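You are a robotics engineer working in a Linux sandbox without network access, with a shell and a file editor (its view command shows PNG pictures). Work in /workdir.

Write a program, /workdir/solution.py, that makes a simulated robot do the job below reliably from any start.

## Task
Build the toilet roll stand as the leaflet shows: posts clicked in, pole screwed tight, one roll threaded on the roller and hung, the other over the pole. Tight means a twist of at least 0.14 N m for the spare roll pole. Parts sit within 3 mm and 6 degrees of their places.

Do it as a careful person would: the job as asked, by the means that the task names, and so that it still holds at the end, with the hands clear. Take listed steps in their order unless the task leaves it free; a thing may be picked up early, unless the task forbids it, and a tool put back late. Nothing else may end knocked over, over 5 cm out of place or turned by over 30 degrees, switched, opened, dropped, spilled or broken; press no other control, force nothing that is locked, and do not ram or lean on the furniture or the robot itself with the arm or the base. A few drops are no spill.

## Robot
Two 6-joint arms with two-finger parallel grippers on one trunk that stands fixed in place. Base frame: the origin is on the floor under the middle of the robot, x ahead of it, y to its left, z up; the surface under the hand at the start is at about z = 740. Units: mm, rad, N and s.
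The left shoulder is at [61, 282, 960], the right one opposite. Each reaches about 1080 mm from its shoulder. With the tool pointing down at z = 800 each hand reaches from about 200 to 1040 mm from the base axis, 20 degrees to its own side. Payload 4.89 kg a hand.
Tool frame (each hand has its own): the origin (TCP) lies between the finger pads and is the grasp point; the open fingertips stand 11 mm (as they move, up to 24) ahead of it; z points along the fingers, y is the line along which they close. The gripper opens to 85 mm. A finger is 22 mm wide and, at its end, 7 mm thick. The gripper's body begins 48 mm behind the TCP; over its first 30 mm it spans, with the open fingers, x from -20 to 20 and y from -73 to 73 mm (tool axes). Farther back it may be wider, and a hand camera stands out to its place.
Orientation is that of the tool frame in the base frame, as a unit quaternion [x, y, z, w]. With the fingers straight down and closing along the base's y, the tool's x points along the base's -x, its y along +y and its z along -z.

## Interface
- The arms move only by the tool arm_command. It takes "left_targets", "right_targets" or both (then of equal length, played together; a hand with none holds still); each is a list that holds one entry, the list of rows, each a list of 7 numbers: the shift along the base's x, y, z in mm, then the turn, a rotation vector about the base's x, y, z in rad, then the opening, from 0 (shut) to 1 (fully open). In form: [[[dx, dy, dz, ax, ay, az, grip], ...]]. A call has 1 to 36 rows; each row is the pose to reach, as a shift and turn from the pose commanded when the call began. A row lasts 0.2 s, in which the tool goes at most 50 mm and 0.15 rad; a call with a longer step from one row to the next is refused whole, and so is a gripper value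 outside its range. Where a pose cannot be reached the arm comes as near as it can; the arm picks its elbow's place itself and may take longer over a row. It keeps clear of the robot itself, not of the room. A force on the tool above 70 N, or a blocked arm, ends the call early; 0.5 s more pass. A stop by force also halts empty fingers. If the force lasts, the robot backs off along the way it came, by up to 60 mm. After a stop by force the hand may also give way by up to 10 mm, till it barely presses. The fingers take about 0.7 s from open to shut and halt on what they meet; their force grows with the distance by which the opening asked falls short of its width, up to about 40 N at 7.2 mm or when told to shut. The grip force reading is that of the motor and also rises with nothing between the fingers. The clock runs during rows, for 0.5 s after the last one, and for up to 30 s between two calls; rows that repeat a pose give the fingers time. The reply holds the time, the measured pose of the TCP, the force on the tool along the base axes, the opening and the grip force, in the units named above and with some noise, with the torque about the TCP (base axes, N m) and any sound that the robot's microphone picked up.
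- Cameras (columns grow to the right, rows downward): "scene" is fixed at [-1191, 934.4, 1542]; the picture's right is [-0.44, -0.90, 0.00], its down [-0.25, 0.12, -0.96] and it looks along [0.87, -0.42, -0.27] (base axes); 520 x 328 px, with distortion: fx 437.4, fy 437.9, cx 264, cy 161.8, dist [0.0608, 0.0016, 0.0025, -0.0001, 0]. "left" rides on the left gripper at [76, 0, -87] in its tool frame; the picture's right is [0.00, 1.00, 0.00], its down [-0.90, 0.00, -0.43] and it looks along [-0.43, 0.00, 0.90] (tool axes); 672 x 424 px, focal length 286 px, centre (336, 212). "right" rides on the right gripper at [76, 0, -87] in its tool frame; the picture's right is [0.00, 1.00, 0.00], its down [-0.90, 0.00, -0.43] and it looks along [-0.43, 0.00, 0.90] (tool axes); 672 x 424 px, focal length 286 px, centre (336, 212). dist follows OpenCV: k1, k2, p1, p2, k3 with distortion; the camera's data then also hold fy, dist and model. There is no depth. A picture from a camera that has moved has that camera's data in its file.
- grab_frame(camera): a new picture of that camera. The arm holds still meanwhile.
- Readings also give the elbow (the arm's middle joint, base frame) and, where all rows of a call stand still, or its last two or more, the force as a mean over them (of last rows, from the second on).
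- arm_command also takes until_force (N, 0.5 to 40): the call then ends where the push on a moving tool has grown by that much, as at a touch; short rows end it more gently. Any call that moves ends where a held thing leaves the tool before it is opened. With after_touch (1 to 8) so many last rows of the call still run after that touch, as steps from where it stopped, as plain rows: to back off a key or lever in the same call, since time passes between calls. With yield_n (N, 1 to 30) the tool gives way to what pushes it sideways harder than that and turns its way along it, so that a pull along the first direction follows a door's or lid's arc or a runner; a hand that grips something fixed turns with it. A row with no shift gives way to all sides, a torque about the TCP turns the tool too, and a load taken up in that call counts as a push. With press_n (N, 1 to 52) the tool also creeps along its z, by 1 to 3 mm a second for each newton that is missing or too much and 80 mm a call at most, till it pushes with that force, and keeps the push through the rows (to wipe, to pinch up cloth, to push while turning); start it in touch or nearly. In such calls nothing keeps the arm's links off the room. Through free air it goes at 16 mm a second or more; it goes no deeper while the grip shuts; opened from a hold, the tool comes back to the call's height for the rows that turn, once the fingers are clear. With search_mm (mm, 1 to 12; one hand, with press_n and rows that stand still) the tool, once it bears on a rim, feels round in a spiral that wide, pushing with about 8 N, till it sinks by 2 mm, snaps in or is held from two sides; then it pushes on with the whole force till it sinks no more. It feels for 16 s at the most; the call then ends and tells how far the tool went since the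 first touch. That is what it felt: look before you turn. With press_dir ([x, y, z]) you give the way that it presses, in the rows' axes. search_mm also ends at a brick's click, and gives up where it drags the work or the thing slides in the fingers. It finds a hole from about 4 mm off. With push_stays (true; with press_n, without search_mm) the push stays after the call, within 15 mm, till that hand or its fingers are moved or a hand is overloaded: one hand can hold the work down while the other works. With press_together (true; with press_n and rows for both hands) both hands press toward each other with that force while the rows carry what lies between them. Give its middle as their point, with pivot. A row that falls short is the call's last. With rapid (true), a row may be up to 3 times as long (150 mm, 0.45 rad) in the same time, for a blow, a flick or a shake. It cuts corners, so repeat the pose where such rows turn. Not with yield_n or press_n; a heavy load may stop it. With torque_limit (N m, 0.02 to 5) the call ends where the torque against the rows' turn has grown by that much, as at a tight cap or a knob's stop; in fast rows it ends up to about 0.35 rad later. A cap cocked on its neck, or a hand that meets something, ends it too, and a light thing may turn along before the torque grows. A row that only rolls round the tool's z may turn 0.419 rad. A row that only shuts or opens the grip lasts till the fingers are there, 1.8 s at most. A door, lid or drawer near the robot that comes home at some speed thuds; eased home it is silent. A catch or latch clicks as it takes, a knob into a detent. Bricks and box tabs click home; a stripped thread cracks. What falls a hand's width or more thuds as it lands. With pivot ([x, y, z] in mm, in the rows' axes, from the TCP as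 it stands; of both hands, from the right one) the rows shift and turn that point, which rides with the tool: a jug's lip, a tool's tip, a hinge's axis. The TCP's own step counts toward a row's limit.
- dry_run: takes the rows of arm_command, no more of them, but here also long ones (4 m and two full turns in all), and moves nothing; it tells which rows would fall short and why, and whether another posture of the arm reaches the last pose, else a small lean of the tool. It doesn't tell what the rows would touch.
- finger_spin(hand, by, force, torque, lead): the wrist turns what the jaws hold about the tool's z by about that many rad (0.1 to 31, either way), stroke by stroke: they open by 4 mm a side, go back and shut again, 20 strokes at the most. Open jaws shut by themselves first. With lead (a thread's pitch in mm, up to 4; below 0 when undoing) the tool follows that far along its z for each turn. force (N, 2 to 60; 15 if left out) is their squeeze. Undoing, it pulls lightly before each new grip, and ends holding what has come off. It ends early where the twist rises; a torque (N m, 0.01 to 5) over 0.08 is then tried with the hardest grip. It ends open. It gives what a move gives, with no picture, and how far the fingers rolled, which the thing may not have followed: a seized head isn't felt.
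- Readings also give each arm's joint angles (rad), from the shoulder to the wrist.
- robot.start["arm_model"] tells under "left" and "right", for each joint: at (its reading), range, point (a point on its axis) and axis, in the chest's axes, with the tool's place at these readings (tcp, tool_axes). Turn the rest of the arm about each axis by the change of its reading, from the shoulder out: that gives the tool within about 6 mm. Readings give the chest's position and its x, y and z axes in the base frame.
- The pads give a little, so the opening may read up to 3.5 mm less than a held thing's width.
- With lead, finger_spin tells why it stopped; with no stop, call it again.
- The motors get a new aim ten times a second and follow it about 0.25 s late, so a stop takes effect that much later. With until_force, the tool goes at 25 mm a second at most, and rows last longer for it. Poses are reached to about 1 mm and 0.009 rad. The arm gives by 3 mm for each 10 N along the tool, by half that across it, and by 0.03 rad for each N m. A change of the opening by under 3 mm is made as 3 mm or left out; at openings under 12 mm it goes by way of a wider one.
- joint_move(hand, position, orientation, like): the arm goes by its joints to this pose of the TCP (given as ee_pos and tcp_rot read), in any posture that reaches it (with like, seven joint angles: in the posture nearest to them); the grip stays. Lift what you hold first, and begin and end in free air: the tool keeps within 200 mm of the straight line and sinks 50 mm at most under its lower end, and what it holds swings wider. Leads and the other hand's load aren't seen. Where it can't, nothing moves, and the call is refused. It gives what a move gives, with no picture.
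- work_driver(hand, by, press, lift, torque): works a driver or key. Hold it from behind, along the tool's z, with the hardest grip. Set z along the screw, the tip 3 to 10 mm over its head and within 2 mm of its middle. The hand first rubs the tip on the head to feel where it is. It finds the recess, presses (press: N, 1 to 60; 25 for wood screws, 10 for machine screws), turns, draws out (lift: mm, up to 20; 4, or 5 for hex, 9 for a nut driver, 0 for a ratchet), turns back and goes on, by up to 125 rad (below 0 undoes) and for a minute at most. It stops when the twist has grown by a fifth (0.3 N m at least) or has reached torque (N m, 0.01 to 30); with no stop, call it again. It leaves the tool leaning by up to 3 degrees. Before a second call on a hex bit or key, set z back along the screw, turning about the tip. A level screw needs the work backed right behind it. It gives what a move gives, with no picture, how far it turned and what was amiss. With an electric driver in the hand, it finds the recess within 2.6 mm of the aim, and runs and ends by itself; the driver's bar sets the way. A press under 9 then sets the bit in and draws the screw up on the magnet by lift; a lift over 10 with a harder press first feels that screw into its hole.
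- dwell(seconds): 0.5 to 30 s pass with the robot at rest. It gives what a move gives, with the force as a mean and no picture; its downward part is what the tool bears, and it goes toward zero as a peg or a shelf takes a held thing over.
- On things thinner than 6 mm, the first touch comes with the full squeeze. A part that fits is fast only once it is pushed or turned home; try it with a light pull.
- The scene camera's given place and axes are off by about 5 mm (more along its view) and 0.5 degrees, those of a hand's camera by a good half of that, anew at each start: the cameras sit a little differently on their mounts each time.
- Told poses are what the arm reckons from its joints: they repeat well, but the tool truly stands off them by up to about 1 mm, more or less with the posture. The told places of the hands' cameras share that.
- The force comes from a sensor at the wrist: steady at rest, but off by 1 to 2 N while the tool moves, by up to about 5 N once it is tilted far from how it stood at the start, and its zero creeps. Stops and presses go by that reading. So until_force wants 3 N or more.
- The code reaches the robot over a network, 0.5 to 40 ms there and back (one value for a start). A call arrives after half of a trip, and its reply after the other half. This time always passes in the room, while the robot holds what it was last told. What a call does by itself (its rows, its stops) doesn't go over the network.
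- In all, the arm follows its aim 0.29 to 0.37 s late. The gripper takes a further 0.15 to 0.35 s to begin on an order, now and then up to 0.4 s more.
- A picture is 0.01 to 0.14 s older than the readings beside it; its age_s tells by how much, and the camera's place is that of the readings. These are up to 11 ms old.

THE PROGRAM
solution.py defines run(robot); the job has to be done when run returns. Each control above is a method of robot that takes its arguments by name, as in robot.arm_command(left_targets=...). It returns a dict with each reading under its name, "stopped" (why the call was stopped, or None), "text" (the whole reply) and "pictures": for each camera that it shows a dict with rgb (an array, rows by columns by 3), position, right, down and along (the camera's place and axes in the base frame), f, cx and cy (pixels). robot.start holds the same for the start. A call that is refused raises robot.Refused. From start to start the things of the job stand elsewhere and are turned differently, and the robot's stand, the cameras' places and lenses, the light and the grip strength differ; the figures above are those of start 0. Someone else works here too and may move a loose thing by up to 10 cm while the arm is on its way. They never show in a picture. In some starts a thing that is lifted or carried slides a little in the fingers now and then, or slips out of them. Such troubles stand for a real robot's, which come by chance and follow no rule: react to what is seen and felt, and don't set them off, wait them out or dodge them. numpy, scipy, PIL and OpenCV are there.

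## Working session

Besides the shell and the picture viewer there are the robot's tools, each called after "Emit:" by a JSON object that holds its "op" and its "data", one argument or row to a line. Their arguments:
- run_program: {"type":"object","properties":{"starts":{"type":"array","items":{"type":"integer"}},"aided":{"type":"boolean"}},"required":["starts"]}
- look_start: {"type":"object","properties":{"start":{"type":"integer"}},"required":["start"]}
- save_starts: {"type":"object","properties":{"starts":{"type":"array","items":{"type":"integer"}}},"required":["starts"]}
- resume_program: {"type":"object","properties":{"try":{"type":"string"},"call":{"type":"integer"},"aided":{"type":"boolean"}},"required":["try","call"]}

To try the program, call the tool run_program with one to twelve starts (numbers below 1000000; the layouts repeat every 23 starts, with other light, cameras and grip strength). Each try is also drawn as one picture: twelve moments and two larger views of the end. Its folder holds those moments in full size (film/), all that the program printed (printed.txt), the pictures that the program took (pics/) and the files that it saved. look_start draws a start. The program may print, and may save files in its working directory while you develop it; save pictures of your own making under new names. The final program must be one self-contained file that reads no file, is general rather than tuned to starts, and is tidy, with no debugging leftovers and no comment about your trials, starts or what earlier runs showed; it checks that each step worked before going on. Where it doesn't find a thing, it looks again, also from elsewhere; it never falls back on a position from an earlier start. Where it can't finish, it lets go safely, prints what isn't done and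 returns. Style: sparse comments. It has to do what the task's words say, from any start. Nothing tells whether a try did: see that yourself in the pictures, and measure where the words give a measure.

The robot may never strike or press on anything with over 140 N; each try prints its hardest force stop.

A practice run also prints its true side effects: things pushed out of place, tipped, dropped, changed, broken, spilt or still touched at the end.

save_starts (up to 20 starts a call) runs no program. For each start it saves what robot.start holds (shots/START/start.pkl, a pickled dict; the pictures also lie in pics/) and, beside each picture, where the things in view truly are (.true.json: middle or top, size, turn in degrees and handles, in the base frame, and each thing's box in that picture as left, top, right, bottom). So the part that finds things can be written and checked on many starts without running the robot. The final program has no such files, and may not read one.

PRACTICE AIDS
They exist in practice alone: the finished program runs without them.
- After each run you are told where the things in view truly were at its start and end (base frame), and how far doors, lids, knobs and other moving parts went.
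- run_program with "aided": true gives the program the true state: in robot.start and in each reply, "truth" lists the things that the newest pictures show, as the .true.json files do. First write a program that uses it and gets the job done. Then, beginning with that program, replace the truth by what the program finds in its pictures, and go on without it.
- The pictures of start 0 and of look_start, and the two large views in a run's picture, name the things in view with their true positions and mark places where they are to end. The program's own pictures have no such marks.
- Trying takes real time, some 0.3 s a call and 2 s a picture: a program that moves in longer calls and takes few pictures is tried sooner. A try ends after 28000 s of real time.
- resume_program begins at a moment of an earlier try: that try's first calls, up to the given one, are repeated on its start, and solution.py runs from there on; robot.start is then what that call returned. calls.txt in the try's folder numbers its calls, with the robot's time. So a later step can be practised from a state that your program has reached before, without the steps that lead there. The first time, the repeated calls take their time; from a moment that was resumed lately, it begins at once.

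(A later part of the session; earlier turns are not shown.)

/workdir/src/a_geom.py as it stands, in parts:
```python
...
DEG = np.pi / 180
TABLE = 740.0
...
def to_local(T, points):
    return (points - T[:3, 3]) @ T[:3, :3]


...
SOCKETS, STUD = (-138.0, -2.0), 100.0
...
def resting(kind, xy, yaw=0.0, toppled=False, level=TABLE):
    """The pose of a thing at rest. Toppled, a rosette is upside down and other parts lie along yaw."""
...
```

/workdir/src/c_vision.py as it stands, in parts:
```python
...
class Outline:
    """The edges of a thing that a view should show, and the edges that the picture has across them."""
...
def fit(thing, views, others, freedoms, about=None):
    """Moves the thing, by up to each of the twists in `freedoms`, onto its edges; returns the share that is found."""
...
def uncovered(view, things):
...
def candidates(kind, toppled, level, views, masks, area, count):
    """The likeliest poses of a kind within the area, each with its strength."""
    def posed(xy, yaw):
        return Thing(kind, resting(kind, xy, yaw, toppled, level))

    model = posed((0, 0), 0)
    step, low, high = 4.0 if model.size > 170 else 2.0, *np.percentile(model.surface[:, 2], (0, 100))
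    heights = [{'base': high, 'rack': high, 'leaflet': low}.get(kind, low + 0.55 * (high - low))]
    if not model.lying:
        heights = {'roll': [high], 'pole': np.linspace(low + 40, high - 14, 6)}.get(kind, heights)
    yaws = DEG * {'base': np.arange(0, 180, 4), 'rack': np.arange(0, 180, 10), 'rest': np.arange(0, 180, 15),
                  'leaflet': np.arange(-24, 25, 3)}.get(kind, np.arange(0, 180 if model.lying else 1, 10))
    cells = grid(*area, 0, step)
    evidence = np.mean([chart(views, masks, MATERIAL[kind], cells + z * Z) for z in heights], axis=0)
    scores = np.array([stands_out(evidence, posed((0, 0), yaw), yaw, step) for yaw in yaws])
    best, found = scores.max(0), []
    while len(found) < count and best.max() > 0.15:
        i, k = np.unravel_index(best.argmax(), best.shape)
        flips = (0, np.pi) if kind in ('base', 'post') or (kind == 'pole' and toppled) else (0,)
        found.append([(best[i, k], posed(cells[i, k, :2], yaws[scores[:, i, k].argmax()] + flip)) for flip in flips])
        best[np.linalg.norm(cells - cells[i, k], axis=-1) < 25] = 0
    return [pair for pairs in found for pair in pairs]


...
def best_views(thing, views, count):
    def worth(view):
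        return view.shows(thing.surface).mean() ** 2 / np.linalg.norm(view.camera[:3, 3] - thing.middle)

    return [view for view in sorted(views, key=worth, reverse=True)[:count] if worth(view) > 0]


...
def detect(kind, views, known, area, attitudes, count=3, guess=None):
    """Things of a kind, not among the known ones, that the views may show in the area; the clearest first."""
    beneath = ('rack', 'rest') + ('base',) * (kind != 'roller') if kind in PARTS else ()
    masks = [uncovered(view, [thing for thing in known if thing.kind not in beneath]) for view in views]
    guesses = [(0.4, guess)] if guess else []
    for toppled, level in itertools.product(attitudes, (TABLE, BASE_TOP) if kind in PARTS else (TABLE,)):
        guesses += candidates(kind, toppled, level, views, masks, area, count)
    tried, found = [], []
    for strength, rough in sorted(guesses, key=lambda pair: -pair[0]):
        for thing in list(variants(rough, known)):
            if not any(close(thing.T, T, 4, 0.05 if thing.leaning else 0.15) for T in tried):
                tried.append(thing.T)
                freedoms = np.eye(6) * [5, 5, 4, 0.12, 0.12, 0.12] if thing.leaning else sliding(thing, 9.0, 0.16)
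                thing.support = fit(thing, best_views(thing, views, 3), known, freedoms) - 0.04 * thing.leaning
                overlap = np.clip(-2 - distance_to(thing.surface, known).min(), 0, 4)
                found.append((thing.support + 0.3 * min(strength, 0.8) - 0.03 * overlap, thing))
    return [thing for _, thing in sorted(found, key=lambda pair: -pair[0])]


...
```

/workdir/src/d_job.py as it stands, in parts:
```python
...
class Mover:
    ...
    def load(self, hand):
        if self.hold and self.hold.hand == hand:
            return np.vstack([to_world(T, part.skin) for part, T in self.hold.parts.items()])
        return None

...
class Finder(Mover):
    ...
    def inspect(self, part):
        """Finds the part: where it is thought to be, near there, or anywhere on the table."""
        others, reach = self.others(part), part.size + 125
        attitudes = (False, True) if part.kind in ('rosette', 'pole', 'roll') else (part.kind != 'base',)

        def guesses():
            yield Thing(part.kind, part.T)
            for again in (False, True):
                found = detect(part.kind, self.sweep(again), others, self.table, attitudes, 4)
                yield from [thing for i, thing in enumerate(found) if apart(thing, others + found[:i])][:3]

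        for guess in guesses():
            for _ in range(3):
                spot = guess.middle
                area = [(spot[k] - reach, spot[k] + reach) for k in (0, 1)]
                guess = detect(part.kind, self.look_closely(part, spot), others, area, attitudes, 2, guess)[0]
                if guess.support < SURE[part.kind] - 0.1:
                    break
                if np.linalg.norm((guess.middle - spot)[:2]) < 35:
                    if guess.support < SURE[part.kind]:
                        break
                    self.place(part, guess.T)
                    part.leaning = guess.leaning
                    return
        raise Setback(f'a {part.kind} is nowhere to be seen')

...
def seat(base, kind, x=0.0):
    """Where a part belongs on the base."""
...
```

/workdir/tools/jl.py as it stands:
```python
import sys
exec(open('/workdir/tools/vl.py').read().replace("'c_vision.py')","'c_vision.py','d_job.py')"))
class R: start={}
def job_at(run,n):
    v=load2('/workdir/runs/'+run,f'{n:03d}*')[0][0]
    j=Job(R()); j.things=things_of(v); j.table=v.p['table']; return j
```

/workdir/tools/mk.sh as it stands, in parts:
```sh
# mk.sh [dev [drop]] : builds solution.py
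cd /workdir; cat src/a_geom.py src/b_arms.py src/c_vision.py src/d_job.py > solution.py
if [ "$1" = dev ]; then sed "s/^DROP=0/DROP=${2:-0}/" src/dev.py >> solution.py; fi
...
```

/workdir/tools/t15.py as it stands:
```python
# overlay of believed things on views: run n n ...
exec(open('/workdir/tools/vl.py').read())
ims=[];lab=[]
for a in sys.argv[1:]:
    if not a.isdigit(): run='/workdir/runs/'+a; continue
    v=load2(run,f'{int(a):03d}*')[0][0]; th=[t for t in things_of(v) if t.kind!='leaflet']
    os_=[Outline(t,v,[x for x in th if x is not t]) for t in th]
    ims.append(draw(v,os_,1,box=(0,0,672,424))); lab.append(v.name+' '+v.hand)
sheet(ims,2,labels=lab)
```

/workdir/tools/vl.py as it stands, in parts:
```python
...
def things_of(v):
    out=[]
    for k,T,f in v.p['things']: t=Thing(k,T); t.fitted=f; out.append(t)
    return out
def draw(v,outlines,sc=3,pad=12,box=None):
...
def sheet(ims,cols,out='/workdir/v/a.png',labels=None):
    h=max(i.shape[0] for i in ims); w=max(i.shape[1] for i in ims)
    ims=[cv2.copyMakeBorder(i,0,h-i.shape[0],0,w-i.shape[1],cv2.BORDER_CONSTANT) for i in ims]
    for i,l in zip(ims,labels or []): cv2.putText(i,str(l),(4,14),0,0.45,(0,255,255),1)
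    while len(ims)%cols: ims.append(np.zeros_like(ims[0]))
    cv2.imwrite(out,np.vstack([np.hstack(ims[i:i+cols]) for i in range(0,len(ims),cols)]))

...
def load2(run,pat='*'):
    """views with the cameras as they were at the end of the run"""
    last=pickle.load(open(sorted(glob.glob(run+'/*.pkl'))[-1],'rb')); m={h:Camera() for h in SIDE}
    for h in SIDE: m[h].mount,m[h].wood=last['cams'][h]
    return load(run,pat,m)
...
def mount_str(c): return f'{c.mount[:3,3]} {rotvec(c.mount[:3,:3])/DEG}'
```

Emit:
{"op": "run_program", "data": {
  "starts": [76,77,78,79,80,81],
  "aided": true
}}

```text
start 76: the program ran to its end; ended at 1204 s after 586 calls; force stops 0; side effects: none; picture: runs/025_start76/film.png
truly, at the start (base frame, mm): stand base middle [788.0, -62.0, 759.0], turned 0.0 degrees; post rosette middle [615.0, 69.0, 748.0], turned 137.0 degrees; post rosette middle [782.0, 327.0, 748.0], turned 99.0 degrees; stand roller middle [681.0, -189.0, 751.0], turned 4.0 degrees; fresh toilet roll middle [754.0, -368.0, 791.0], turned 90.0 degrees; fresh toilet roll middle [889.0, -274.0, 791.0], turned -96.0 degrees; cradle post middle [705.0, 224.0, 751.0], turned -57.0 degrees; cradle post middle [1067.0, 284.0, 751.0], turned -92.0 degrees; spare roll pole middle [880.0, 160.0, 837.0], turned -90.0 degrees
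truly, at the end (base frame, mm): stand base middle [759.0, -63.0, 759.0], turned 0.0 degrees; post rosette middle [621.0, -63.0, 768.0], turned 136.0 degrees; post rosette middle [758.0, -63.0, 768.0], turned 108.0 degrees; stand roller middle [687.0, -62.0, 850.0], turned 0.0 degrees; fresh toilet roll middle [689.0, -62.0, 841.0], turned 89.0 degrees; fresh toilet roll middle [859.0, -63.0, 811.0], turned -85.0 degrees; cradle post middle [757.0, -63.0, 813.0], turned 180.0 degrees; cradle post middle [621.0, -62.0, 813.0], turned 180.0 degrees; spare roll pole middle [859.0, -63.0, 837.0], turned -83.0 degrees
165 the rosette slipped out of the fingers
723 the roller slipped out of the fingers
902 the roll slipped out of the fingers
The stand is built.
 ros 0.5 ros 1.0 post 0.5/0 post 0.0/0 pole 0.4 rlr 2.1 hung 0.7 spare 0.4

start 77: the program ran to its end; ended at 861 s after 438 calls; force stops 0; side effects: none; picture: runs/025_start77/film.png
truly, at the start (base frame, mm): stand base middle [754.0, -16.0, 759.0], turned -90.0 degrees; post rosette middle [903.0, -16.0, 748.0], turned 108.0 degrees; post rosette middle [713.0, 309.0, 748.0], turned 95.0 degrees; stand roller middle [810.0, -318.0, 751.0], turned 154.0 degrees; fresh toilet roll middle [955.0, -177.0, 791.0], turned 162.0 degrees; fresh toilet roll middle [838.0, -463.0, 791.0], turned 147.0 degrees; cradle post middle [723.0, 418.0, 751.0], turned -166.0 degrees; cradle post middle [958.0, 306.0, 751.0], turned -176.0 degrees; spare roll pole middle [880.0, 260.0, 837.0], turned -90.0 degrees
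truly, at the end (base frame, mm): stand base middle [753.0, -16.0, 759.0], turned -90.0 degrees; post rosette middle [755.0, 122.0, 768.0], turned 17.0 degrees; post rosette middle [754.0, -15.0, 768.0], turned 4.0 degrees; stand roller middle [755.0, 52.0, 850.0], turned -90.0 degrees; fresh toilet roll middle [753.0, -116.0, 811.0], turned 107.0 degrees; fresh toilet roll middle [756.0, 53.0, 841.0], turned 0.0 degrees; cradle post middle [753.0, -14.0, 813.0], turned 89.0 degrees; cradle post middle [754.0, 122.0, 813.0], turned 90.0 degrees; spare roll pole middle [753.0, -116.0, 837.0], turned -177.0 degrees
308 the post slipped out of the fingers
The stand is built.
 ros 1.4 ros 1.4 post 0.4/0 post 0.0/-1 pole 0.4 rlr 2.6 hung 2.9 spare 0.4

start 78: the program ran to its end; ended at 1497 s after 781 calls; force stops 0; side effects: none; picture: runs/025_start78/film.png
truly, at the start (base frame, mm): stand base middle [783.0, -187.0, 759.0], turned -87.0 degrees; post rosette middle [968.0, 5.0, 748.0], turned -30.0 degrees; post rosette middle [655.0, 183.0, 748.0], turned 91.0 degrees; stand roller middle [741.0, -535.0, 751.0], turned 71.0 degrees; fresh toilet roll middle [945.0, -237.0, 791.0], turned -76.0 degrees; fresh toilet roll middle [876.0, -524.0, 791.0], turned 156.0 degrees; cradle post middle [854.0, 233.0, 751.0], turned -110.0 degrees; cradle post middle [631.0, -24.0, 751.0], turned 54.0 degrees; spare roll pole middle [880.0, 60.0, 837.0], turned -90.0 degrees
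truly, at the end (base frame, mm): stand base middle [781.0, -191.0, 759.0], turned -88.0 degrees; post rosette middle [777.0, -53.0, 768.0], turned -118.0 degrees; post rosette middle [781.0, -190.0, 768.0], turned -145.0 degrees; stand roller middle [778.0, -120.0, 850.0], turned 92.0 degrees; fresh toilet roll middle [785.0, -290.0, 811.0], turned -164.0 degrees; fresh toilet roll middle [778.0, -121.0, 841.0], turned 2.0 degrees; cradle post middle [777.0, -54.0, 813.0], turned 91.0 degrees; cradle post middle [780.0, -189.0, 813.0], turned 91.0 degrees; spare roll pole middle [783.0, -291.0, 837.0], turned 83.0 degrees
133 the rosette slipped out of the fingers
190 the rosette slipped out of the fingers
270 the rosette slipped out of the fingers
446 the post slipped out of the fingers
558 the pole slipped out of the fingers
603 the pole slipped out of the fingers
650 the pole slipped out of the fingers
888 the roll slipped out of the fingers
945 the roll slipped out of the fingers
1099 the roller slipped out of the fingers
1152 the roller slipped out of the fingers
1331 the roll slipped out of the fingers
The stand is built.
 ros 0.2 ros 1.0 post 1.0/-1 post 0.9/-1 pole 0.8 rlr 1.5 hung 1.1 spare 1.6

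start 79: the program ran to its end; ended at 862 s after 423 calls; force stops 0; side effects: none; picture: runs/025_start79/film.png
truly, at the start (base frame, mm): stand base middle [740.0, -40.0, 759.0], turned 70.0 degrees; post rosette middle [759.0, 465.0, 748.0], turned 36.0 degrees; post rosette middle [713.0, 205.0, 748.0], turned -54.0 degrees; stand roller middle [957.0, -264.0, 751.0], turned -85.0 degrees; fresh toilet roll middle [718.0, -489.0, 791.0], turned 167.0 degrees; fresh toilet roll middle [881.0, -448.0, 791.0], turned 58.0 degrees; cradle post middle [956.0, -46.0, 751.0], turned -119.0 degrees; cradle post middle [634.0, 259.0, 751.0], turned 81.0 degrees; spare roll pole middle [880.0, 210.0, 837.0], turned -90.0 degrees
truly, at the end (base frame, mm): stand base middle [740.0, -40.0, 759.0], turned 70.0 degrees; post rosette middle [693.0, -170.0, 768.0], turned 106.0 degrees; post rosette middle [739.0, -43.0, 768.0], turned 15.0 degrees; stand roller middle [715.0, -108.0, 850.0], turned -110.0 degrees; fresh toilet roll middle [716.0, -105.0, 841.0], turned 160.0 degrees; fresh toilet roll middle [775.0, 53.0, 811.0], turned 3.0 degrees; cradle post middle [692.0, -170.0, 813.0], turned -110.0 degrees; cradle post middle [739.0, -42.0, 813.0], turned 69.0 degrees; spare roll pole middle [774.0, 54.0, 837.0], turned -18.0 degrees
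687 the roll slipped out of the fingers
The stand is built.
 ros 0.6 ros 1.2 post 0.7/0 post 0.3/-1 pole 0.4 rlr 2.5 hung 0.7 spare 1.1

start 80: the program ran to its end; ended at 1396 s after 943 calls; force stops 0; side effects: none; picture: runs/025_start80/film.png
truly, at the start (base frame, mm): stand base middle [675.0, -95.0, 759.0], turned -98.0 degrees; post rosette middle [768.0, 219.0, 748.0], turned 180.0 degrees; post rosette middle [632.0, 155.0, 748.0], turned 51.0 degrees; stand roller middle [749.0, -625.0, 751.0], turned 69.0 degrees; fresh toilet roll middle [774.0, -394.0, 791.0], turned -70.0 degrees; fresh toilet roll middle [882.0, -207.0, 791.0], turned -67.0 degrees; cradle post middle [816.0, 11.0, 751.0], turned 84.0 degrees; cradle post middle [925.0, 52.0, 751.0], turned 18.0 degrees; spare roll pole middle [880.0, 110.0, 837.0], turned -90.0 degrees
truly, at the end (base frame, mm): stand base middle [675.0, -95.0, 759.0], turned -98.0 degrees; post rosette middle [720.0, 44.0, 779.0], turned -130.0 degrees; post rosette middle [632.0, 155.0, 748.0], turned 51.0 degrees; stand roller middle [749.0, -625.0, 751.0], turned 69.0 degrees; fresh toilet roll middle [774.0, -394.0, 791.0], turned -70.0 degrees; fresh toilet roll middle [882.0, -207.0, 791.0], turned -67.0 degrees; cradle post middle [816.0, 11.0, 751.0], turned 84.0 degrees; cradle post middle [925.0, 52.0, 751.0], turned 18.0 degrees; spare roll pole middle [880.0, 110.0, 837.0], turned -90.0 degrees
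123 the rosette slipped out of the fingers
250 a rosette is nowhere to be seen
391 a rosette is nowhere to be seen
543 a rosette is nowhere to be seen
689 a rosette is nowhere to be seen
828 a rosette is nowhere to be seen
960 a rosette is nowhere to be seen
1109 a rosette is nowhere to be seen
1249 a rosette is nowhere to be seen
1390 a rosette is nowhere to be seen
Not done: a rosette and all that follows, as a rosette is nowhere to be seen.
 ros ? ros ? post ? post ? pole ? rlr ? hung ? spare ?

start 81: the program ran to its end; ended at 1489 s after 841 calls; force stops 0; side effects: none; picture: runs/025_start81/film.png
truly, at the start (base frame, mm): stand base middle [834.0, -138.0, 759.0], turned -8.0 degrees; post rosette middle [640.0, 239.0, 748.0], turned -50.0 degrees; post rosette middle [850.0, 143.0, 748.0], turned 180.0 degrees; stand roller middle [615.0, -328.0, 751.0], turned 123.0 degrees; fresh toilet roll middle [760.0, -330.0, 791.0], turned -114.0 degrees; fresh toilet roll middle [938.0, -374.0, 791.0], turned -147.0 degrees; cradle post middle [748.0, 298.0, 751.0], turned 173.0 degrees; cradle post middle [709.0, 38.0, 751.0], turned -48.0 degrees; spare roll pole middle [880.0, 260.0, 837.0], turned -90.0 degrees
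truly, at the end (base frame, mm): stand base middle [795.0, -133.0, 759.0], turned -9.0 degrees; post rosette middle [658.0, -113.0, 768.0], turned -59.0 degrees; stand roller middle [725.0, -122.0, 850.0], turned 171.0 degrees; fresh toilet roll middle [726.0, -121.0, 841.0], turned -99.0 degrees; fresh toilet roll middle [895.0, -143.0, 811.0], turned -107.0 degrees; cradle post middle [658.0, -112.0, 813.0], turned 171.0 degrees; cradle post middle [793.0, -133.0, 813.0], turned 171.0 degrees; spare roll pole middle [893.0, -149.0, 837.0], turned -141.0 degrees
318 the post slipped out of the fingers
639 the roll slipped out of the fingers
735 the roller slipped out of the fingers
849 the roll is not on the roller
1119 the roll slipped out of the fingers
1155 the fingers missed the roll
1196 the fingers missed the roll
1238 the fingers missed the roll
1279 the fingers missed the roll
1320 the fingers missed the roll
1360 the fingers missed the roll
1400 the fingers missed the roll
1441 the fingers missed the roll
1481 the fingers missed the roll
Not done: the spare roll and all that follows, as the fingers missed the roll.
 ros 1.3 ros 1.1 post 0.6/-0 post 0.3/-0 pole 1.1 rlr 0.9 hung 1.3 spare 5.4
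```

```bash
cd /workdir && export OMP_NUM_THREADS=1 && cat > tools/t32.py <<'E'
exec(open('/workdir/tools/jl.py').read())
import re
for run in sorted(sum([glob.glob(f'/workdir/runs/{a}_*') for a in sys.argv[1:]],[])):
    fs=sorted(glob.glob(run+'/*.pkl')); ps=[pickle.load(open(f,'rb')) for f in fs[-30:]]
    held=[p for p in ps if len(p['held'])==2]
    if not held: continue
    h=held[-1]; B=[T for k,T,f in ps[-1]['things'] if k=='base'][0]
    def last(name,near):
        for p in ps[::-1]:
            for t in p['truth']:
                if t['name']==name and np.linalg.norm(np.array(t['centre'])-near)<15: return np.array(t['centre'],float)
        return np.full(3,np.nan)
    b=last('stand base',B[:3,3]); Bt=B.copy(); Bt[:2,3]=b[:2]
    mid=seat(Bt,'roller')[:3,3]; inward=B[:3,0]*np.sign((mid-h['tool'][:3,3])@B[:3,0]); lat=np.cross(Z,inward)
    posts=np.mean([last('cradle post',seat(Bt,'post',x)[:3,3]) for x in SOCKETS],0)
    r=last('stand roller',mid); g=last('fresh toilet roll',mid-9*Z)
    f=lambda v:f'{v@inward:5.1f} {v@lat:5.1f}'
    nud=[np.array(m.split(),float) for m in re.findall(r'NUDGE \[(.*?)\]',open(run+'/log.txt').read().split('== fit_spare')[0])]
    print(run[-11:],'posts',f(posts-mid),'| roller',f(r-mid),'| roll',f(g-mid),'| nudges',np.array([n@inward for n in nud]).round(1), 'tiltdir',round(float(h['tool'][:3,2]@inward),2))
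E
python tools/t32.py 021 023 025
```

```text
021_start61 posts  -0.0   0.1 | roller  -1.1  -0.4 | roll   1.9  -1.5 | nudges [-8.5] tiltdir 0.2
021_start62 posts   0.0   0.1 | roller  -1.9  -0.3 | roll   2.2  -0.5 | nudges [-9.] tiltdir 0.21
021_start63 posts  -0.1  -0.7 | roller  -2.6  -0.1 | roll   1.6   0.0 | nudges [-8.6] tiltdir 0.21
021_start64 posts  -0.1   0.3 | roller  -1.6   0.2 | roll   0.5  -0.6 | nudges [-8.8] tiltdir 0.21
021_start66 posts  -0.4   0.4 | roller  -2.0   0.3 | roll   0.2   0.7 | nudges [-8.7] tiltdir 0.21
021_start67 posts  -0.5   0.2 | roller  -1.2   0.6 | roll   0.1  -0.1 | nudges [-9.] tiltdir 0.21
023_start68 posts  -0.4  -0.4 | roller  -0.9  -0.4 | roll   0.1  -0.3 | nudges [-9.4] tiltdir 0.21
023_start69 posts   0.1   0.1 | roller  -1.9   0.2 | roll   1.0  -1.9 | nudges [-9.1] tiltdir 0.21
023_start71 posts  -0.0   0.1 | roller  -2.0  -0.9 | roll  -1.0  -0.9 | nudges [-9.6] tiltdir 0.21
023_start72 posts  -0.4  -0.6 | roller  -1.8   0.2 | roll   0.4   0.7 | nudges [-8.7 -1.7] tiltdir 0.21
023_start73 posts  -0.0  -0.2 | roller  -2.0  -0.2 | roll   0.0   0.8 | nudges [-8.8] tiltdir 0.21
023_start74 posts  -0.2   0.4 | roller  -1.0  -0.4 | roll  -0.1  -0.1 | nudges [-9.5] tiltdir 0.21
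023_start75 posts  -0.1   0.1 | roller  -1.5  -0.6 | roll   0.3   0.6 | nudges [-8.3] tiltdir 0.2
025_start76 posts  -0.0   0.2 | roller  -2.0   0.7 | roll  -0.0   0.7 | nudges [-9.1] tiltdir 0.21
025_start77 posts   0.0  -0.1 | roller  -2.0  -1.6 | roll  -1.0  -2.6 | nudges [-10.2] tiltdir 0.21
```

```bash
cd /workdir && export OMP_NUM_THREADS=1 && cut -c1-170 runs/025_start80/log.txt | head -20; ls runs/025_start80 | sed -n 16,30p | tr '\n' ' '; python tools/t15.py 025_start80 18 19 20 21; python - <<'E'
import pickle,glob
for f in sorted(glob.glob('/workdir/runs/025_start80/01[89]*.pkl')):
    print([t for t in pickle.load(open(f,'rb'))['truth'] if 'rosette' in t['name']])
E
```

```text
   0.0 == survey
  74.3 roll[ 881.4 -207.7  791. ]0.67 roll[ 772.9 -395.   791. ]0.63 leaflet[1081.2  -95.8  745. ]0.67 base[675.8 -87.1 760. ]0.52 pole[879.7 109.4 760. ]0.69 rack[881.3 
  74.3 == bring_base_near
  74.3 == fit_rosette
 104.9 inspect #16 rosette [767.3 218.8 748. ] ax 1.00 lean False moved 0.7 err [-0.7 -0.2  0. ] yaw 180.0 tilt 0
 104.9 PICK rosette [767.3 218.8 740. ] left tilt 0/0 tw 0 -> [675.6 -89.  760. ]
 109.6    refit #17 rosette x1 0.73 by [ 0.2 -0.1  0. ] err [-0.5 -0.3  0. ] yaw 180.0 tilt 0
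 109.6    refit #17 rosette x3 0.75 by [ 0.1 -0.   0. ] err [-0.6 -0.3  0. ] yaw 180.0 tilt 0
 117.7    width 54.0 for 54.0
 120.2 DROP rosette at [714.6  42.6 818.8]
 122.8 SETBACK the rosette slipped out of the fingers
 249.6 SETBACK a rosette is nowhere to be seen
 391.3 SETBACK a rosette is nowhere to be seen
 543.4 SETBACK a rosette is nowhere to be seen
 688.9 SETBACK a rosette is nowhere to be seen
 827.7 SETBACK a rosette is nowhere to be seen
 959.6 SETBACK a rosette is nowhere to be seen
1109.3 SETBACK a rosette is nowhere to be seen
1249.2 SETBACK a rosette is nowhere to be seen
1390.2 SETBACK a rosette is nowhere to be seen
016_inspect_rosette.pkl 017_confirm_rosette.pkl 018_inspect_rosette.pkl 019_inspect_rosette.pkl 020_inspect_rosette.pkl 021_inspect_rosette.pkl 022_inspect_rosette.pkl 023_inspect_rosette.pkl 024_inspect_rosette.pkl 025_inspect_rosette.pkl 026_inspect_rosette.pkl 027_inspect_rosette.pkl 028_inspect_rosette.pkl 029_inspect_rosette.pkl 030_inspect_rosette.pkl [{'name': 'post rosette', 'centre': [720.0, 44.0, 779.0], 'size': [54.0, 54.0, 16.0], 'yaw': -130.0, 'tilt': 26, 'foot_top_z': [755.0, 803.0]}, {'name': 'post rosette', 'centre': [632.0, 155.0, 748.0], 'size': [54.0, 54.0, 16.0], 'yaw': 51.0, 'tilt': 0, 'foot_top_z': [740.0, 756.0]}]
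[{'name': 'post rosette', 'centre': [720.0, 44.0, 779.0], 'size': [54.0, 54.0, 16.0], 'yaw': -130.0, 'tilt': 26, 'foot_top_z': [755.0, 803.0]}, {'name': 'post rosette', 'centre': [632.0, 155.0, 748.0], 'size': [54.0, 54.0, 16.0], 'yaw': 51.0, 'tilt': 0, 'foot_top_z': [740.0, 756.0]}]
```

View /workdir/v/a.png

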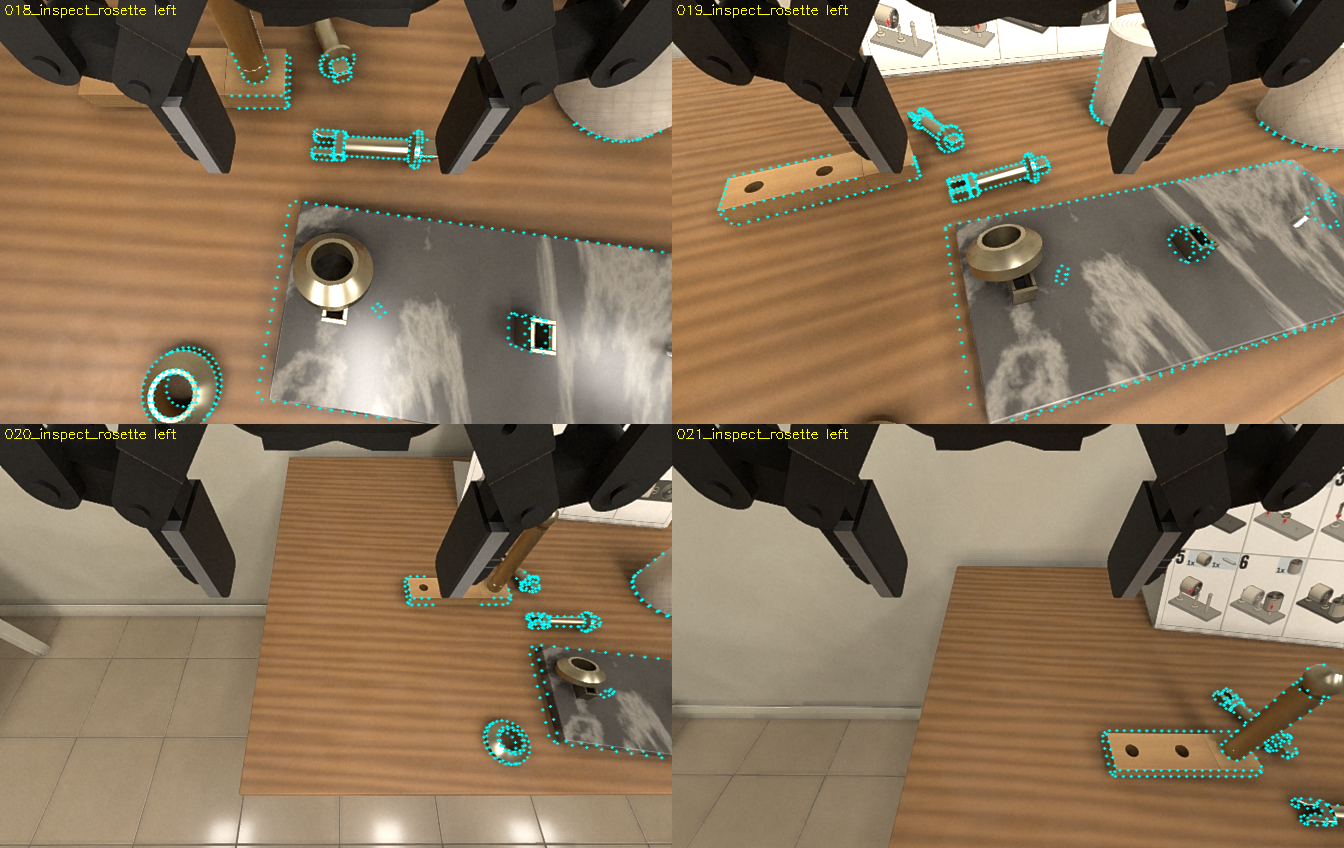

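```bash
cd /workdir && export OMP_NUM_THREADS=1 && cat > tools/t33.py <<'E'
exec(open('/workdir/tools/jl.py').read())
run='/workdir/runs/'+sys.argv[1]
views,m=load2(run,'0[01]*'); th=things_of(views[-1]); table=views[-1].p['table']; views=[v for v in views if 'survey' in v.name]
known=[t for t in th if t.kind in('roll','leaflet')]
for h in m: print(h,mount_str(m[h]))
print([t['centre'] for t in views[9].p['truth'] if 'base' in t['name']],[(k,T[:3,3]) for k,T,f in views[9].p['things'] if k=='base'],[(t.at,t.yaw/DEG) for t in th if t.kind=='base'])
masks=[uncovered(v,known) for v in views]
for s,c in candidates('base',False,TABLE,views,masks,table,3): print(s,c.at,c.yaw/DEG)
f=detect('base',views,known,table,[False],3)
for t in f: print(t.at,t.yaw/DEG,t.support,[v.name[:3] for v in best_views(t,views,3)])
sheet([draw(v,[Outline(f[0],v,known)],1,box=(0,0,672,424)) for v in best_views(f[0],views,4)],2)
E
python tools/t33.py 025_start80
```

```text
left [0.32 4.62 1.52] [-0.04  0.04 -0.17]
right [ 1.1 -1.3  2.3] [ 0.06  0.04 -0.33]
[[675.0, -95.0, 759.0]] [('base', array([675.09, -94.16, 760.  ]))] [(array([675.84, -87.06, 760.  ]), np.float64(82.15824593815343))]
0.6708983 [ 658. -104.  760.] 80.0
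0.6708983 [ 658. -104.  760.] -100.0
0.5853827 [662. -76. 760.] 84.0
0.5853827 [662. -76. 760.] -96.0
0.48913467 [ 654. -136.  760.] 84.0
0.48913467 [ 654. -136.  760.] -96.0
[676.83 -79.49 760.  ] -97.82683172393864 0.5225216676519001 ['012', '009', '014']
[675.84 -87.06 760.  ] 82.15894872833044 0.5221507450679832 ['009', '012', '011']
[671.66 -94.84 760.  ] -99.26188490798552 0.432174433205198 ['012', '009', '008']
[ 668.05 -143.63  760.  ] -97.84082034702851 0.4185730372791838 ['009', '010', '012']
[ 668.22 -143.76  760.  ] 82.10984784525745 0.41141061637239174 ['009', '010', '012']
[671.66 -94.99 760.  ] 80.68181464780318 0.31361773095459883 ['009', '012', '011']
```

View /workdir/v/a.png

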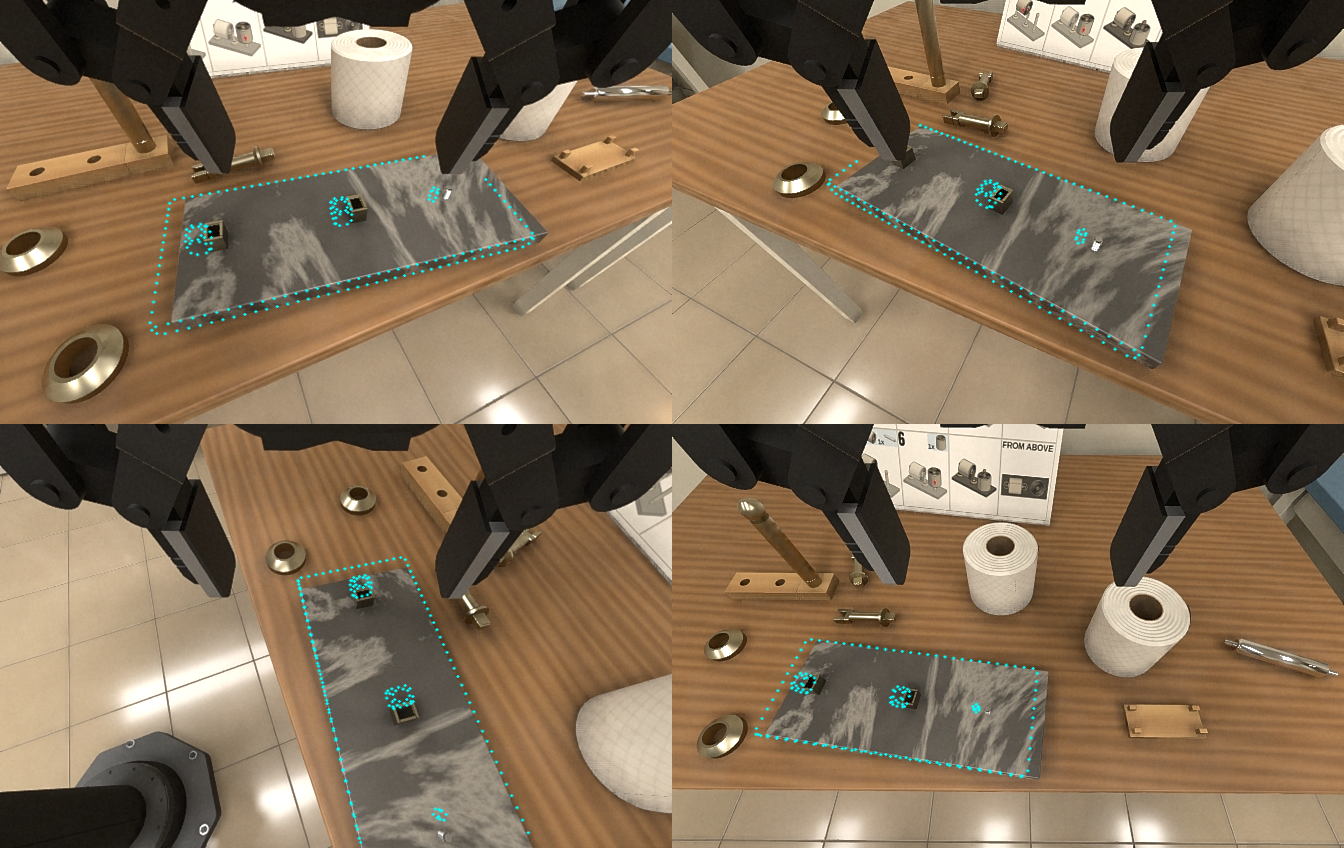

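```bash
cd /workdir && export OMP_NUM_THREADS=1 && ls runs | tr '\n' ' ' && cat > tools/t34.py <<'E'
# base detection on all stored surveys
exec(open('/workdir/tools/jl.py').read())
runs=[r for r in sorted(glob.glob('/workdir/runs/0[12]*')) if glob.glob(r+'/014_survey*')]
for run in runs[int(sys.argv[1])::2]:
    views,m=load2(run,'0[01]*_survey*')
    last=pickle.load(open(sorted(glob.glob(run+'/*.pkl'))[-1],'rb')); table=last['table']
    known=[t for t in things_of(views[9]) if t.kind in('roll','leaflet')]
    tr=[t for v in views for t in v.p['truth'] if 'base' in t['name']][0]; B=resting('base',tr['centre'][:2],tr['yaw']*DEG)
    out=run[-11:]
    for vs in (views[:8],views[:14]):
        masks=[uncovered(v,known) for v in vs]
        c=candidates('base',False,TABLE,vs,masks,table,1)[0][1]
        t0=time.time(); f=detect('base',vs,known,table,[False],3)
        e=lambda t:to_local(B,t.at)[:2].round(0); ye=lambda t:round((t.yaw/DEG-tr['yaw']+180)%360-180)
        wrong=[t.support for t in f if np.linalg.norm(e(t))>4 or abs(ye(t))>5]
        out+=f' | rough {e(c)} {(ye(c)+90)%180-90} fit {e(f[0])} {ye(f[0])} {f[0].support:.2f}/{max(wrong,default=0):.2f} {time.time()-t0:.0f}s'
    print(out,flush=True)
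E
(python tools/t34.py 0 > v/o0.txt & python tools/t34.py 1 > v/o1.txt; wait); sort v/o0.txt v/o1.txt | sed 's/\. / /g; s/\.\]/]/g; s/  */ /g'
```

```text
014_start10 014_start2 014_start3 014_start9 015_start23 015_start27 015_start28 015_start29 015_start30 015_start31 015_start35 015_start37 015_start38 015_start40 015_start44 015_start45 016_start46 016_start47 016_start48 016_start49 016_start50 016_start51 017_start49 017_start52 017_start53 017_start54 017_start55 017_start56 018_start49 018_start52 018_start55 018_start57 018_start58 018_start59 018_start60 018_start61 019_start61 020_start61 021_start61 021_start62 021_start63 021_start64 021_start65 021_start66 021_start67 021_start68 022_start65 023_start68 023_start69 023_start70 023_start71 023_start72 023_start73 023_start74 023_start75 024_start70 025_start76 025_start77 025_start78 025_start79 025_start80 025_start81 016_start46 | rough [10 0] 1 fit [ 1 -1] 0 0.74/0.58 2s | rough [14 0] 1 fit [ 0 -0] 0 0.73/0.59 2s
016_start47 | rough [ 5 -9] 0 fit [0 0] 0 0.79/0.63 2s | rough [ 1 -13] 0 fit [0 1] 0 0.77/0.58 2s
016_start48 | rough [ -2 -12] -2 fit [ 0 -0] 0 0.78/0.60 2s | rough [ 2 -12] 2 fit [-0 -0] 0 0.76/0.60 2s
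016_start49 | rough [4 8] -1 fit [1 1] -1 0.71/0.57 2s | rough [ 1 11] -1 fit [1 0] -1 0.70/0.54 2s
016_start50 | rough [ 4 -13] -2 fit [ 0 -0] 0 0.73/0.59 2s | rough [ 4 -13] -2 fit [0 1] 0 0.75/0.64 2s
016_start51 | rough [10 6] 0 fit [-1 0] 0 0.67/0.60 2s | rough [6 5] 0 fit [-1 -0] 0 0.64/0.50 2s
017_start49 | rough [3 9] -1 fit [2 1] 0 0.71/0.58 2s | rough [ 1 12] -1 fit [1 0] 0 0.74/0.58 2s
017_start52 | rough [ -4 -19] 0 fit [-0 -3] -1 0.57/0.43 2s | rough [ -8 -15] 0 fit [-0 -1] 0 0.75/0.60 2s
017_start53 | rough [-14 1] 0 fit [-2 1] 0 0.65/0.51 2s | rough [-10 1] 0 fit [-1 1] 0 0.67/0.53 2s
017_start54 | rough [ 2 -8] -2 fit [ 0 -0] 0 0.77/0.62 2s | rough [ 2 -12] -2 fit [1 1] 0 0.78/0.63 2s
017_start55 | rough [ -7 -13] -1 fit [ 0 -0] -1 0.66/0.49 2s | rough [ -3 -13] -1 fit [1 1] 0 0.65/0.53 2s
017_start56 | rough [-4 10] 2 fit [-1 1] 0 0.69/0.54 2s | rough [-9 13] 2 fit [-1 0] 0 0.74/0.53 2s
018_start49 | rough [3 9] -1 fit [2 1] 0 0.70/0.57 2s | rough [ 1 12] -1 fit [1 1] 0 0.71/0.56 2s
018_start52 | rough [ -4 -19] 0 fit [-0 -3] -1 0.57/0.43 2s | rough [ -5 -15] 0 fit [-0 -1] 0 0.73/0.58 2s
018_start55 | rough [-2 -9] -1 fit [0 0] 0 0.69/0.53 2s | rough [ -3 -13] -1 fit [1 1] 0 0.71/0.58 2s
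018_start57 | rough [-2 -9] 2 fit [-1 1] 0 0.71/0.58 2s | rough [ -1 -13] 2 fit [-1 1] 0 0.76/0.63 2s
018_start58 | rough [-16 2] 0 fit [-1 1] 0 0.64/0.54 2s | rough [-12 -2] 0 fit [0 1] 0 0.72/0.57 2s
018_start59 | rough [-1 10] 0 fit [-1 -0] 0 0.69/0.53 2s | rough [-1 14] 0 fit [-1 -0] 0 0.76/0.58 2s
018_start60 | rough [ -3 -16] 2 fit [ 1 -0] 0 0.62/0.47 2s | rough [ 1 -16] -2 fit [ 1 -1] -1 0.59/0.43 2s
018_start61 | rough [-12 -3] -1 fit [1 0] 1 0.73/0.61 2s | rough [0 1] -1 fit [0 0] 1 0.63/0.50 2s
021_start61 | rough [-12 -3] -1 fit [1 0] 1 0.72/0.60 2s | rough [0 1] -1 fit [0 0] 1 0.65/0.53 2s
021_start62 | rough [ 13 -16] 0 fit [ 1 -2] 0 0.73/0.53 2s | rough [ -3 -15] 0 fit [ 2 -2] 0 0.70/0.56 2s
021_start63 | rough [-13 -0] 0 fit [-1 1] 0 0.73/0.60 2s | rough [-13 -0] 0 fit [-0 -1] 0 0.61/0.50 2s
021_start64 | rough [ -4 -18] 0 fit [ 1 -2] -1 0.57/0.44 2s | rough [ -9 -14] 0 fit [ 1 -0] 0 0.74/0.58 2s
021_start65 | rough [10 -1] 2 fit [-1 0] 0 0.79/0.61 2s | rough [18 0] 2 fit [-1 0] 0 0.69/0.52 2s
021_start66 | rough [11 -1] -1 fit [-1 0] 0 0.71/0.57 2s | rough [ 6 -4] -1 fit [-1 -0] 0 0.72/0.56 2s
021_start67 | rough [ 5 16] 1 fit [-0 1] 0 0.73/0.57 2s | rough [-3 14] 1 fit [-0 0] 0 0.74/0.55 2s
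021_start68 | rough [ 4 -10] 0 fit [-0 -1] 0 0.74/0.59 2s | rough [ 8 -14] 0 fit [-0 0] 0 0.75/0.60 2s
023_start68 | rough [ 4 -10] 0 fit [-1 -2] 0 0.66/0.52 2s | rough [ 8 -14] 0 fit [-0 0] 0 0.62/0.49 2s
023_start69 | rough [9 2] 1 fit [0 2] 0 0.81/0.65 2s | rough [9 2] 1 fit [0 1] -1 0.70/0.57 2s
023_start70 | rough [ 5 -9] 0 fit [-0 1] 0 0.72/0.58 2s | rough [ 1 -13] 0 fit [0 1] 0 0.63/0.48 2s
023_start71 | rough [ 2 -12] 2 fit [2 0] 0 0.78/0.60 2s | rough [ 2 -12] 2 fit [2 0] 0 0.74/0.59 2s
023_start72 | rough [ 2 10] -1 fit [-1 0] 0 0.73/0.59 2s | rough [ 6 12] -1 fit [-1 0] 0 0.75/0.59 2s
023_start73 | rough [ 6 -12] -2 fit [ 0 -1] 0 0.72/0.59 1s | rough [ 6 -12] 2 fit [0 1] 0 0.70/0.62 2s
023_start74 | rough [14 6] 0 fit [1 1] 0 0.69/0.57 2s | rough [6 4] 0 fit [-1 -0] 0 0.75/0.58 2s
023_start75 | rough [ -4 -19] 0 fit [ 1 -4] -2 0.48/0.48 2s | rough [ -5 -15] 0 fit [0 0] 0 0.76/0.61 2s
025_start76 | rough [-13 -1] 0 fit [1 0] 0 0.69/0.56 2s | rough [-9 -1] 0 fit [0 0] 0 0.65/0.53 2s
025_start77 | rough [ 6 -8] -2 fit [0 0] 0 0.66/0.53 2s | rough [ 6 -12] 2 fit [1 1] 0 0.71/0.56 2s
025_start78 | rough [-11 -12] -1 fit [-0 -1] 0 0.67/0.52 2s | rough [ 5 -13] -1 fit [ 0 -0] 0 0.69/0.54 2s
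025_start79 | rough [-2 10] -2 fit [-1 -0] 0 0.67/0.53 2s | rough [-8 12] 2 fit [-1 -0] 0 0.74/0.55 2s
025_start80 | rough [ 3 -13] 2 fit [-0 -1] 0 0.74/0.58 2s | rough [ 11 -16] -2 fit [-16 -0] 0 0.52/0.52 2s
025_start81 | rough [-8 -1] 0 fit [ 0 -1] -1 0.63/0.54 2s | rough [-4 -1] 0 fit [ 1 -1] -1 0.63/0.51 2s
```

```bash
cd /workdir && export OMP_NUM_THREADS=1 && python - <<'E'
p='src/c_vision.py'; s=open(p).read()
s=s.replace("heights = [{'base': high, 'rack': high, 'leaflet': low}","heights = [{'rack': high, 'leaflet': low}")
s=s.replace("""                thing.support = fit(thing, best_views(thing, views, 3), known, freedoms) - 0.04 * thing.leaning
""","""                for _ in range(3):
                    before = thing.at
                    thing.support = fit(thing, best_views(thing, views, 3), known, freedoms) - 0.04 * thing.leaning
                    if kind != 'base' or np.linalg.norm(thing.at - before) < 2:
                        break
""")
open(p,'w').write(s)
E
sed -i 's/^    print(out,flush=True)/    print(out,flush=True)/' tools/t34.py
(python tools/t34.py 0 > v/o0.txt & python tools/t34.py 1 > v/o1.txt; wait); sort v/o0.txt v/o1.txt | sed 's/\. / /g; s/\.\]/]/g; s/  */ /g; s/_start/ /; s/rough//g; s/ [0-9]*s//g' | awk 'NR%2==0 || / 80 | 75 /'
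```

```text
016 47 |  [-3 -5] 0 fit [0 1] 0 0.79/0.63 |  [ 1 -5] 0 fit [0 1] 0 0.77/0.58
016 49 |  [6 5] -1 fit [1 1] -1 0.71/0.57 |  [1 6] -1 fit [1 0] -1 0.71/0.54
016 51 |  [-2 3] 0 fit [-1 0] 0 0.67/0.54 |  [-2 3] 0 fit [-1 -0] 0 0.64/0.50
017 52 |  [-1 -6] 0 fit [-0 -1] 0 0.79/0.62 |  [-1 -6] 0 fit [-0 -1] 0 0.75/0.60
017 54 |  [ 2 -4] -2 fit [ 0 -0] 0 0.78/0.63 |  [ 2 -4] -2 fit [1 0] 0 0.77/0.63
017 56 |  [-6 5] -2 fit [-1 1] 0 0.69/0.55 |  [-2 7] -2 fit [-1 0] 0 0.74/0.60
018 52 |  [-1 -6] 0 fit [-0 -1] 0 0.80/0.64 |  [-1 -6] 0 fit [-0 -1] 0 0.73/0.58
018 57 |  [ 2 -5] 2 fit [-1 1] 0 0.71/0.58 |  [-2 -5] 2 fit [-1 1] 0 0.76/0.63
018 59 |  [-1 2] 0 fit [-1 -0] 0 0.69/0.53 |  [-1 6] 0 fit [-1 -0] 0 0.75/0.58
018 61 |  [0 1] -1 fit [1 0] 1 0.73/0.61 |  [0 1] -1 fit [0 0] 1 0.63/0.50
021 62 |  [-1 -6] 0 fit [ 1 -2] 0 0.74/0.53 |  [-1 -6] 0 fit [ 2 -2] 0 0.71/0.56
021 64 |  [-1 -5] 0 fit [ 0 -0] 0 0.76/0.60 |  [-1 -5] 0 fit [ 1 -0] 0 0.74/0.59
021 66 |  [ 2 -3] -1 fit [-1 0] 0 0.69/0.56 |  [ 2 -3] -1 fit [-1 -0] 0 0.72/0.56
021 68 |  [ 0 -6] 0 fit [-1 -1] 0 0.74/0.59 |  [ 0 -6] 0 fit [-0 -0] 0 0.76/0.61
023 69 |  [5 2] 1 fit [0 2] 0 0.81/0.64 |  [5 2] 1 fit [0 1] -1 0.70/0.57
023 71 |  [ 2 -4] -2 fit [2 0] 0 0.78/0.61 |  [ 2 -4] -2 fit [2 0] 0 0.74/0.59
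023 73 |  [-2 -4] -2 fit [ 0 -1] 0 0.72/0.59 |  [ 2 -4] -2 fit [0 0] 0 0.74/0.60
023 75 |  [-1 -6] 0 fit [ 0 -0] 0 0.77/0.61 |  [-1 -6] 0 fit [0 0] 0 0.76/0.61
025 77 |  [ 2 -4] 2 fit [0 0] 0 0.66/0.53 |  [ 2 -4] -2 fit [1 1] 0 0.66/0.55
025 79 |  [-5 5] -2 fit [-1 -0] 0 0.67/0.53 |  [-1 6] -2 fit [-1 -0] 0 0.74/0.61
025 80 |  [ 2 -5] 2 fit [-0 -1] 0 0.74/0.58 |  [ 2 -9] 2 fit [-0 -0] 0 0.78/0.62
025 81 |  [-4 -1] 0 fit [-0 -1] -1 0.66/0.55 |  [-4 -1] 0 fit [ 1 -1] 0 0.65/0.53
```

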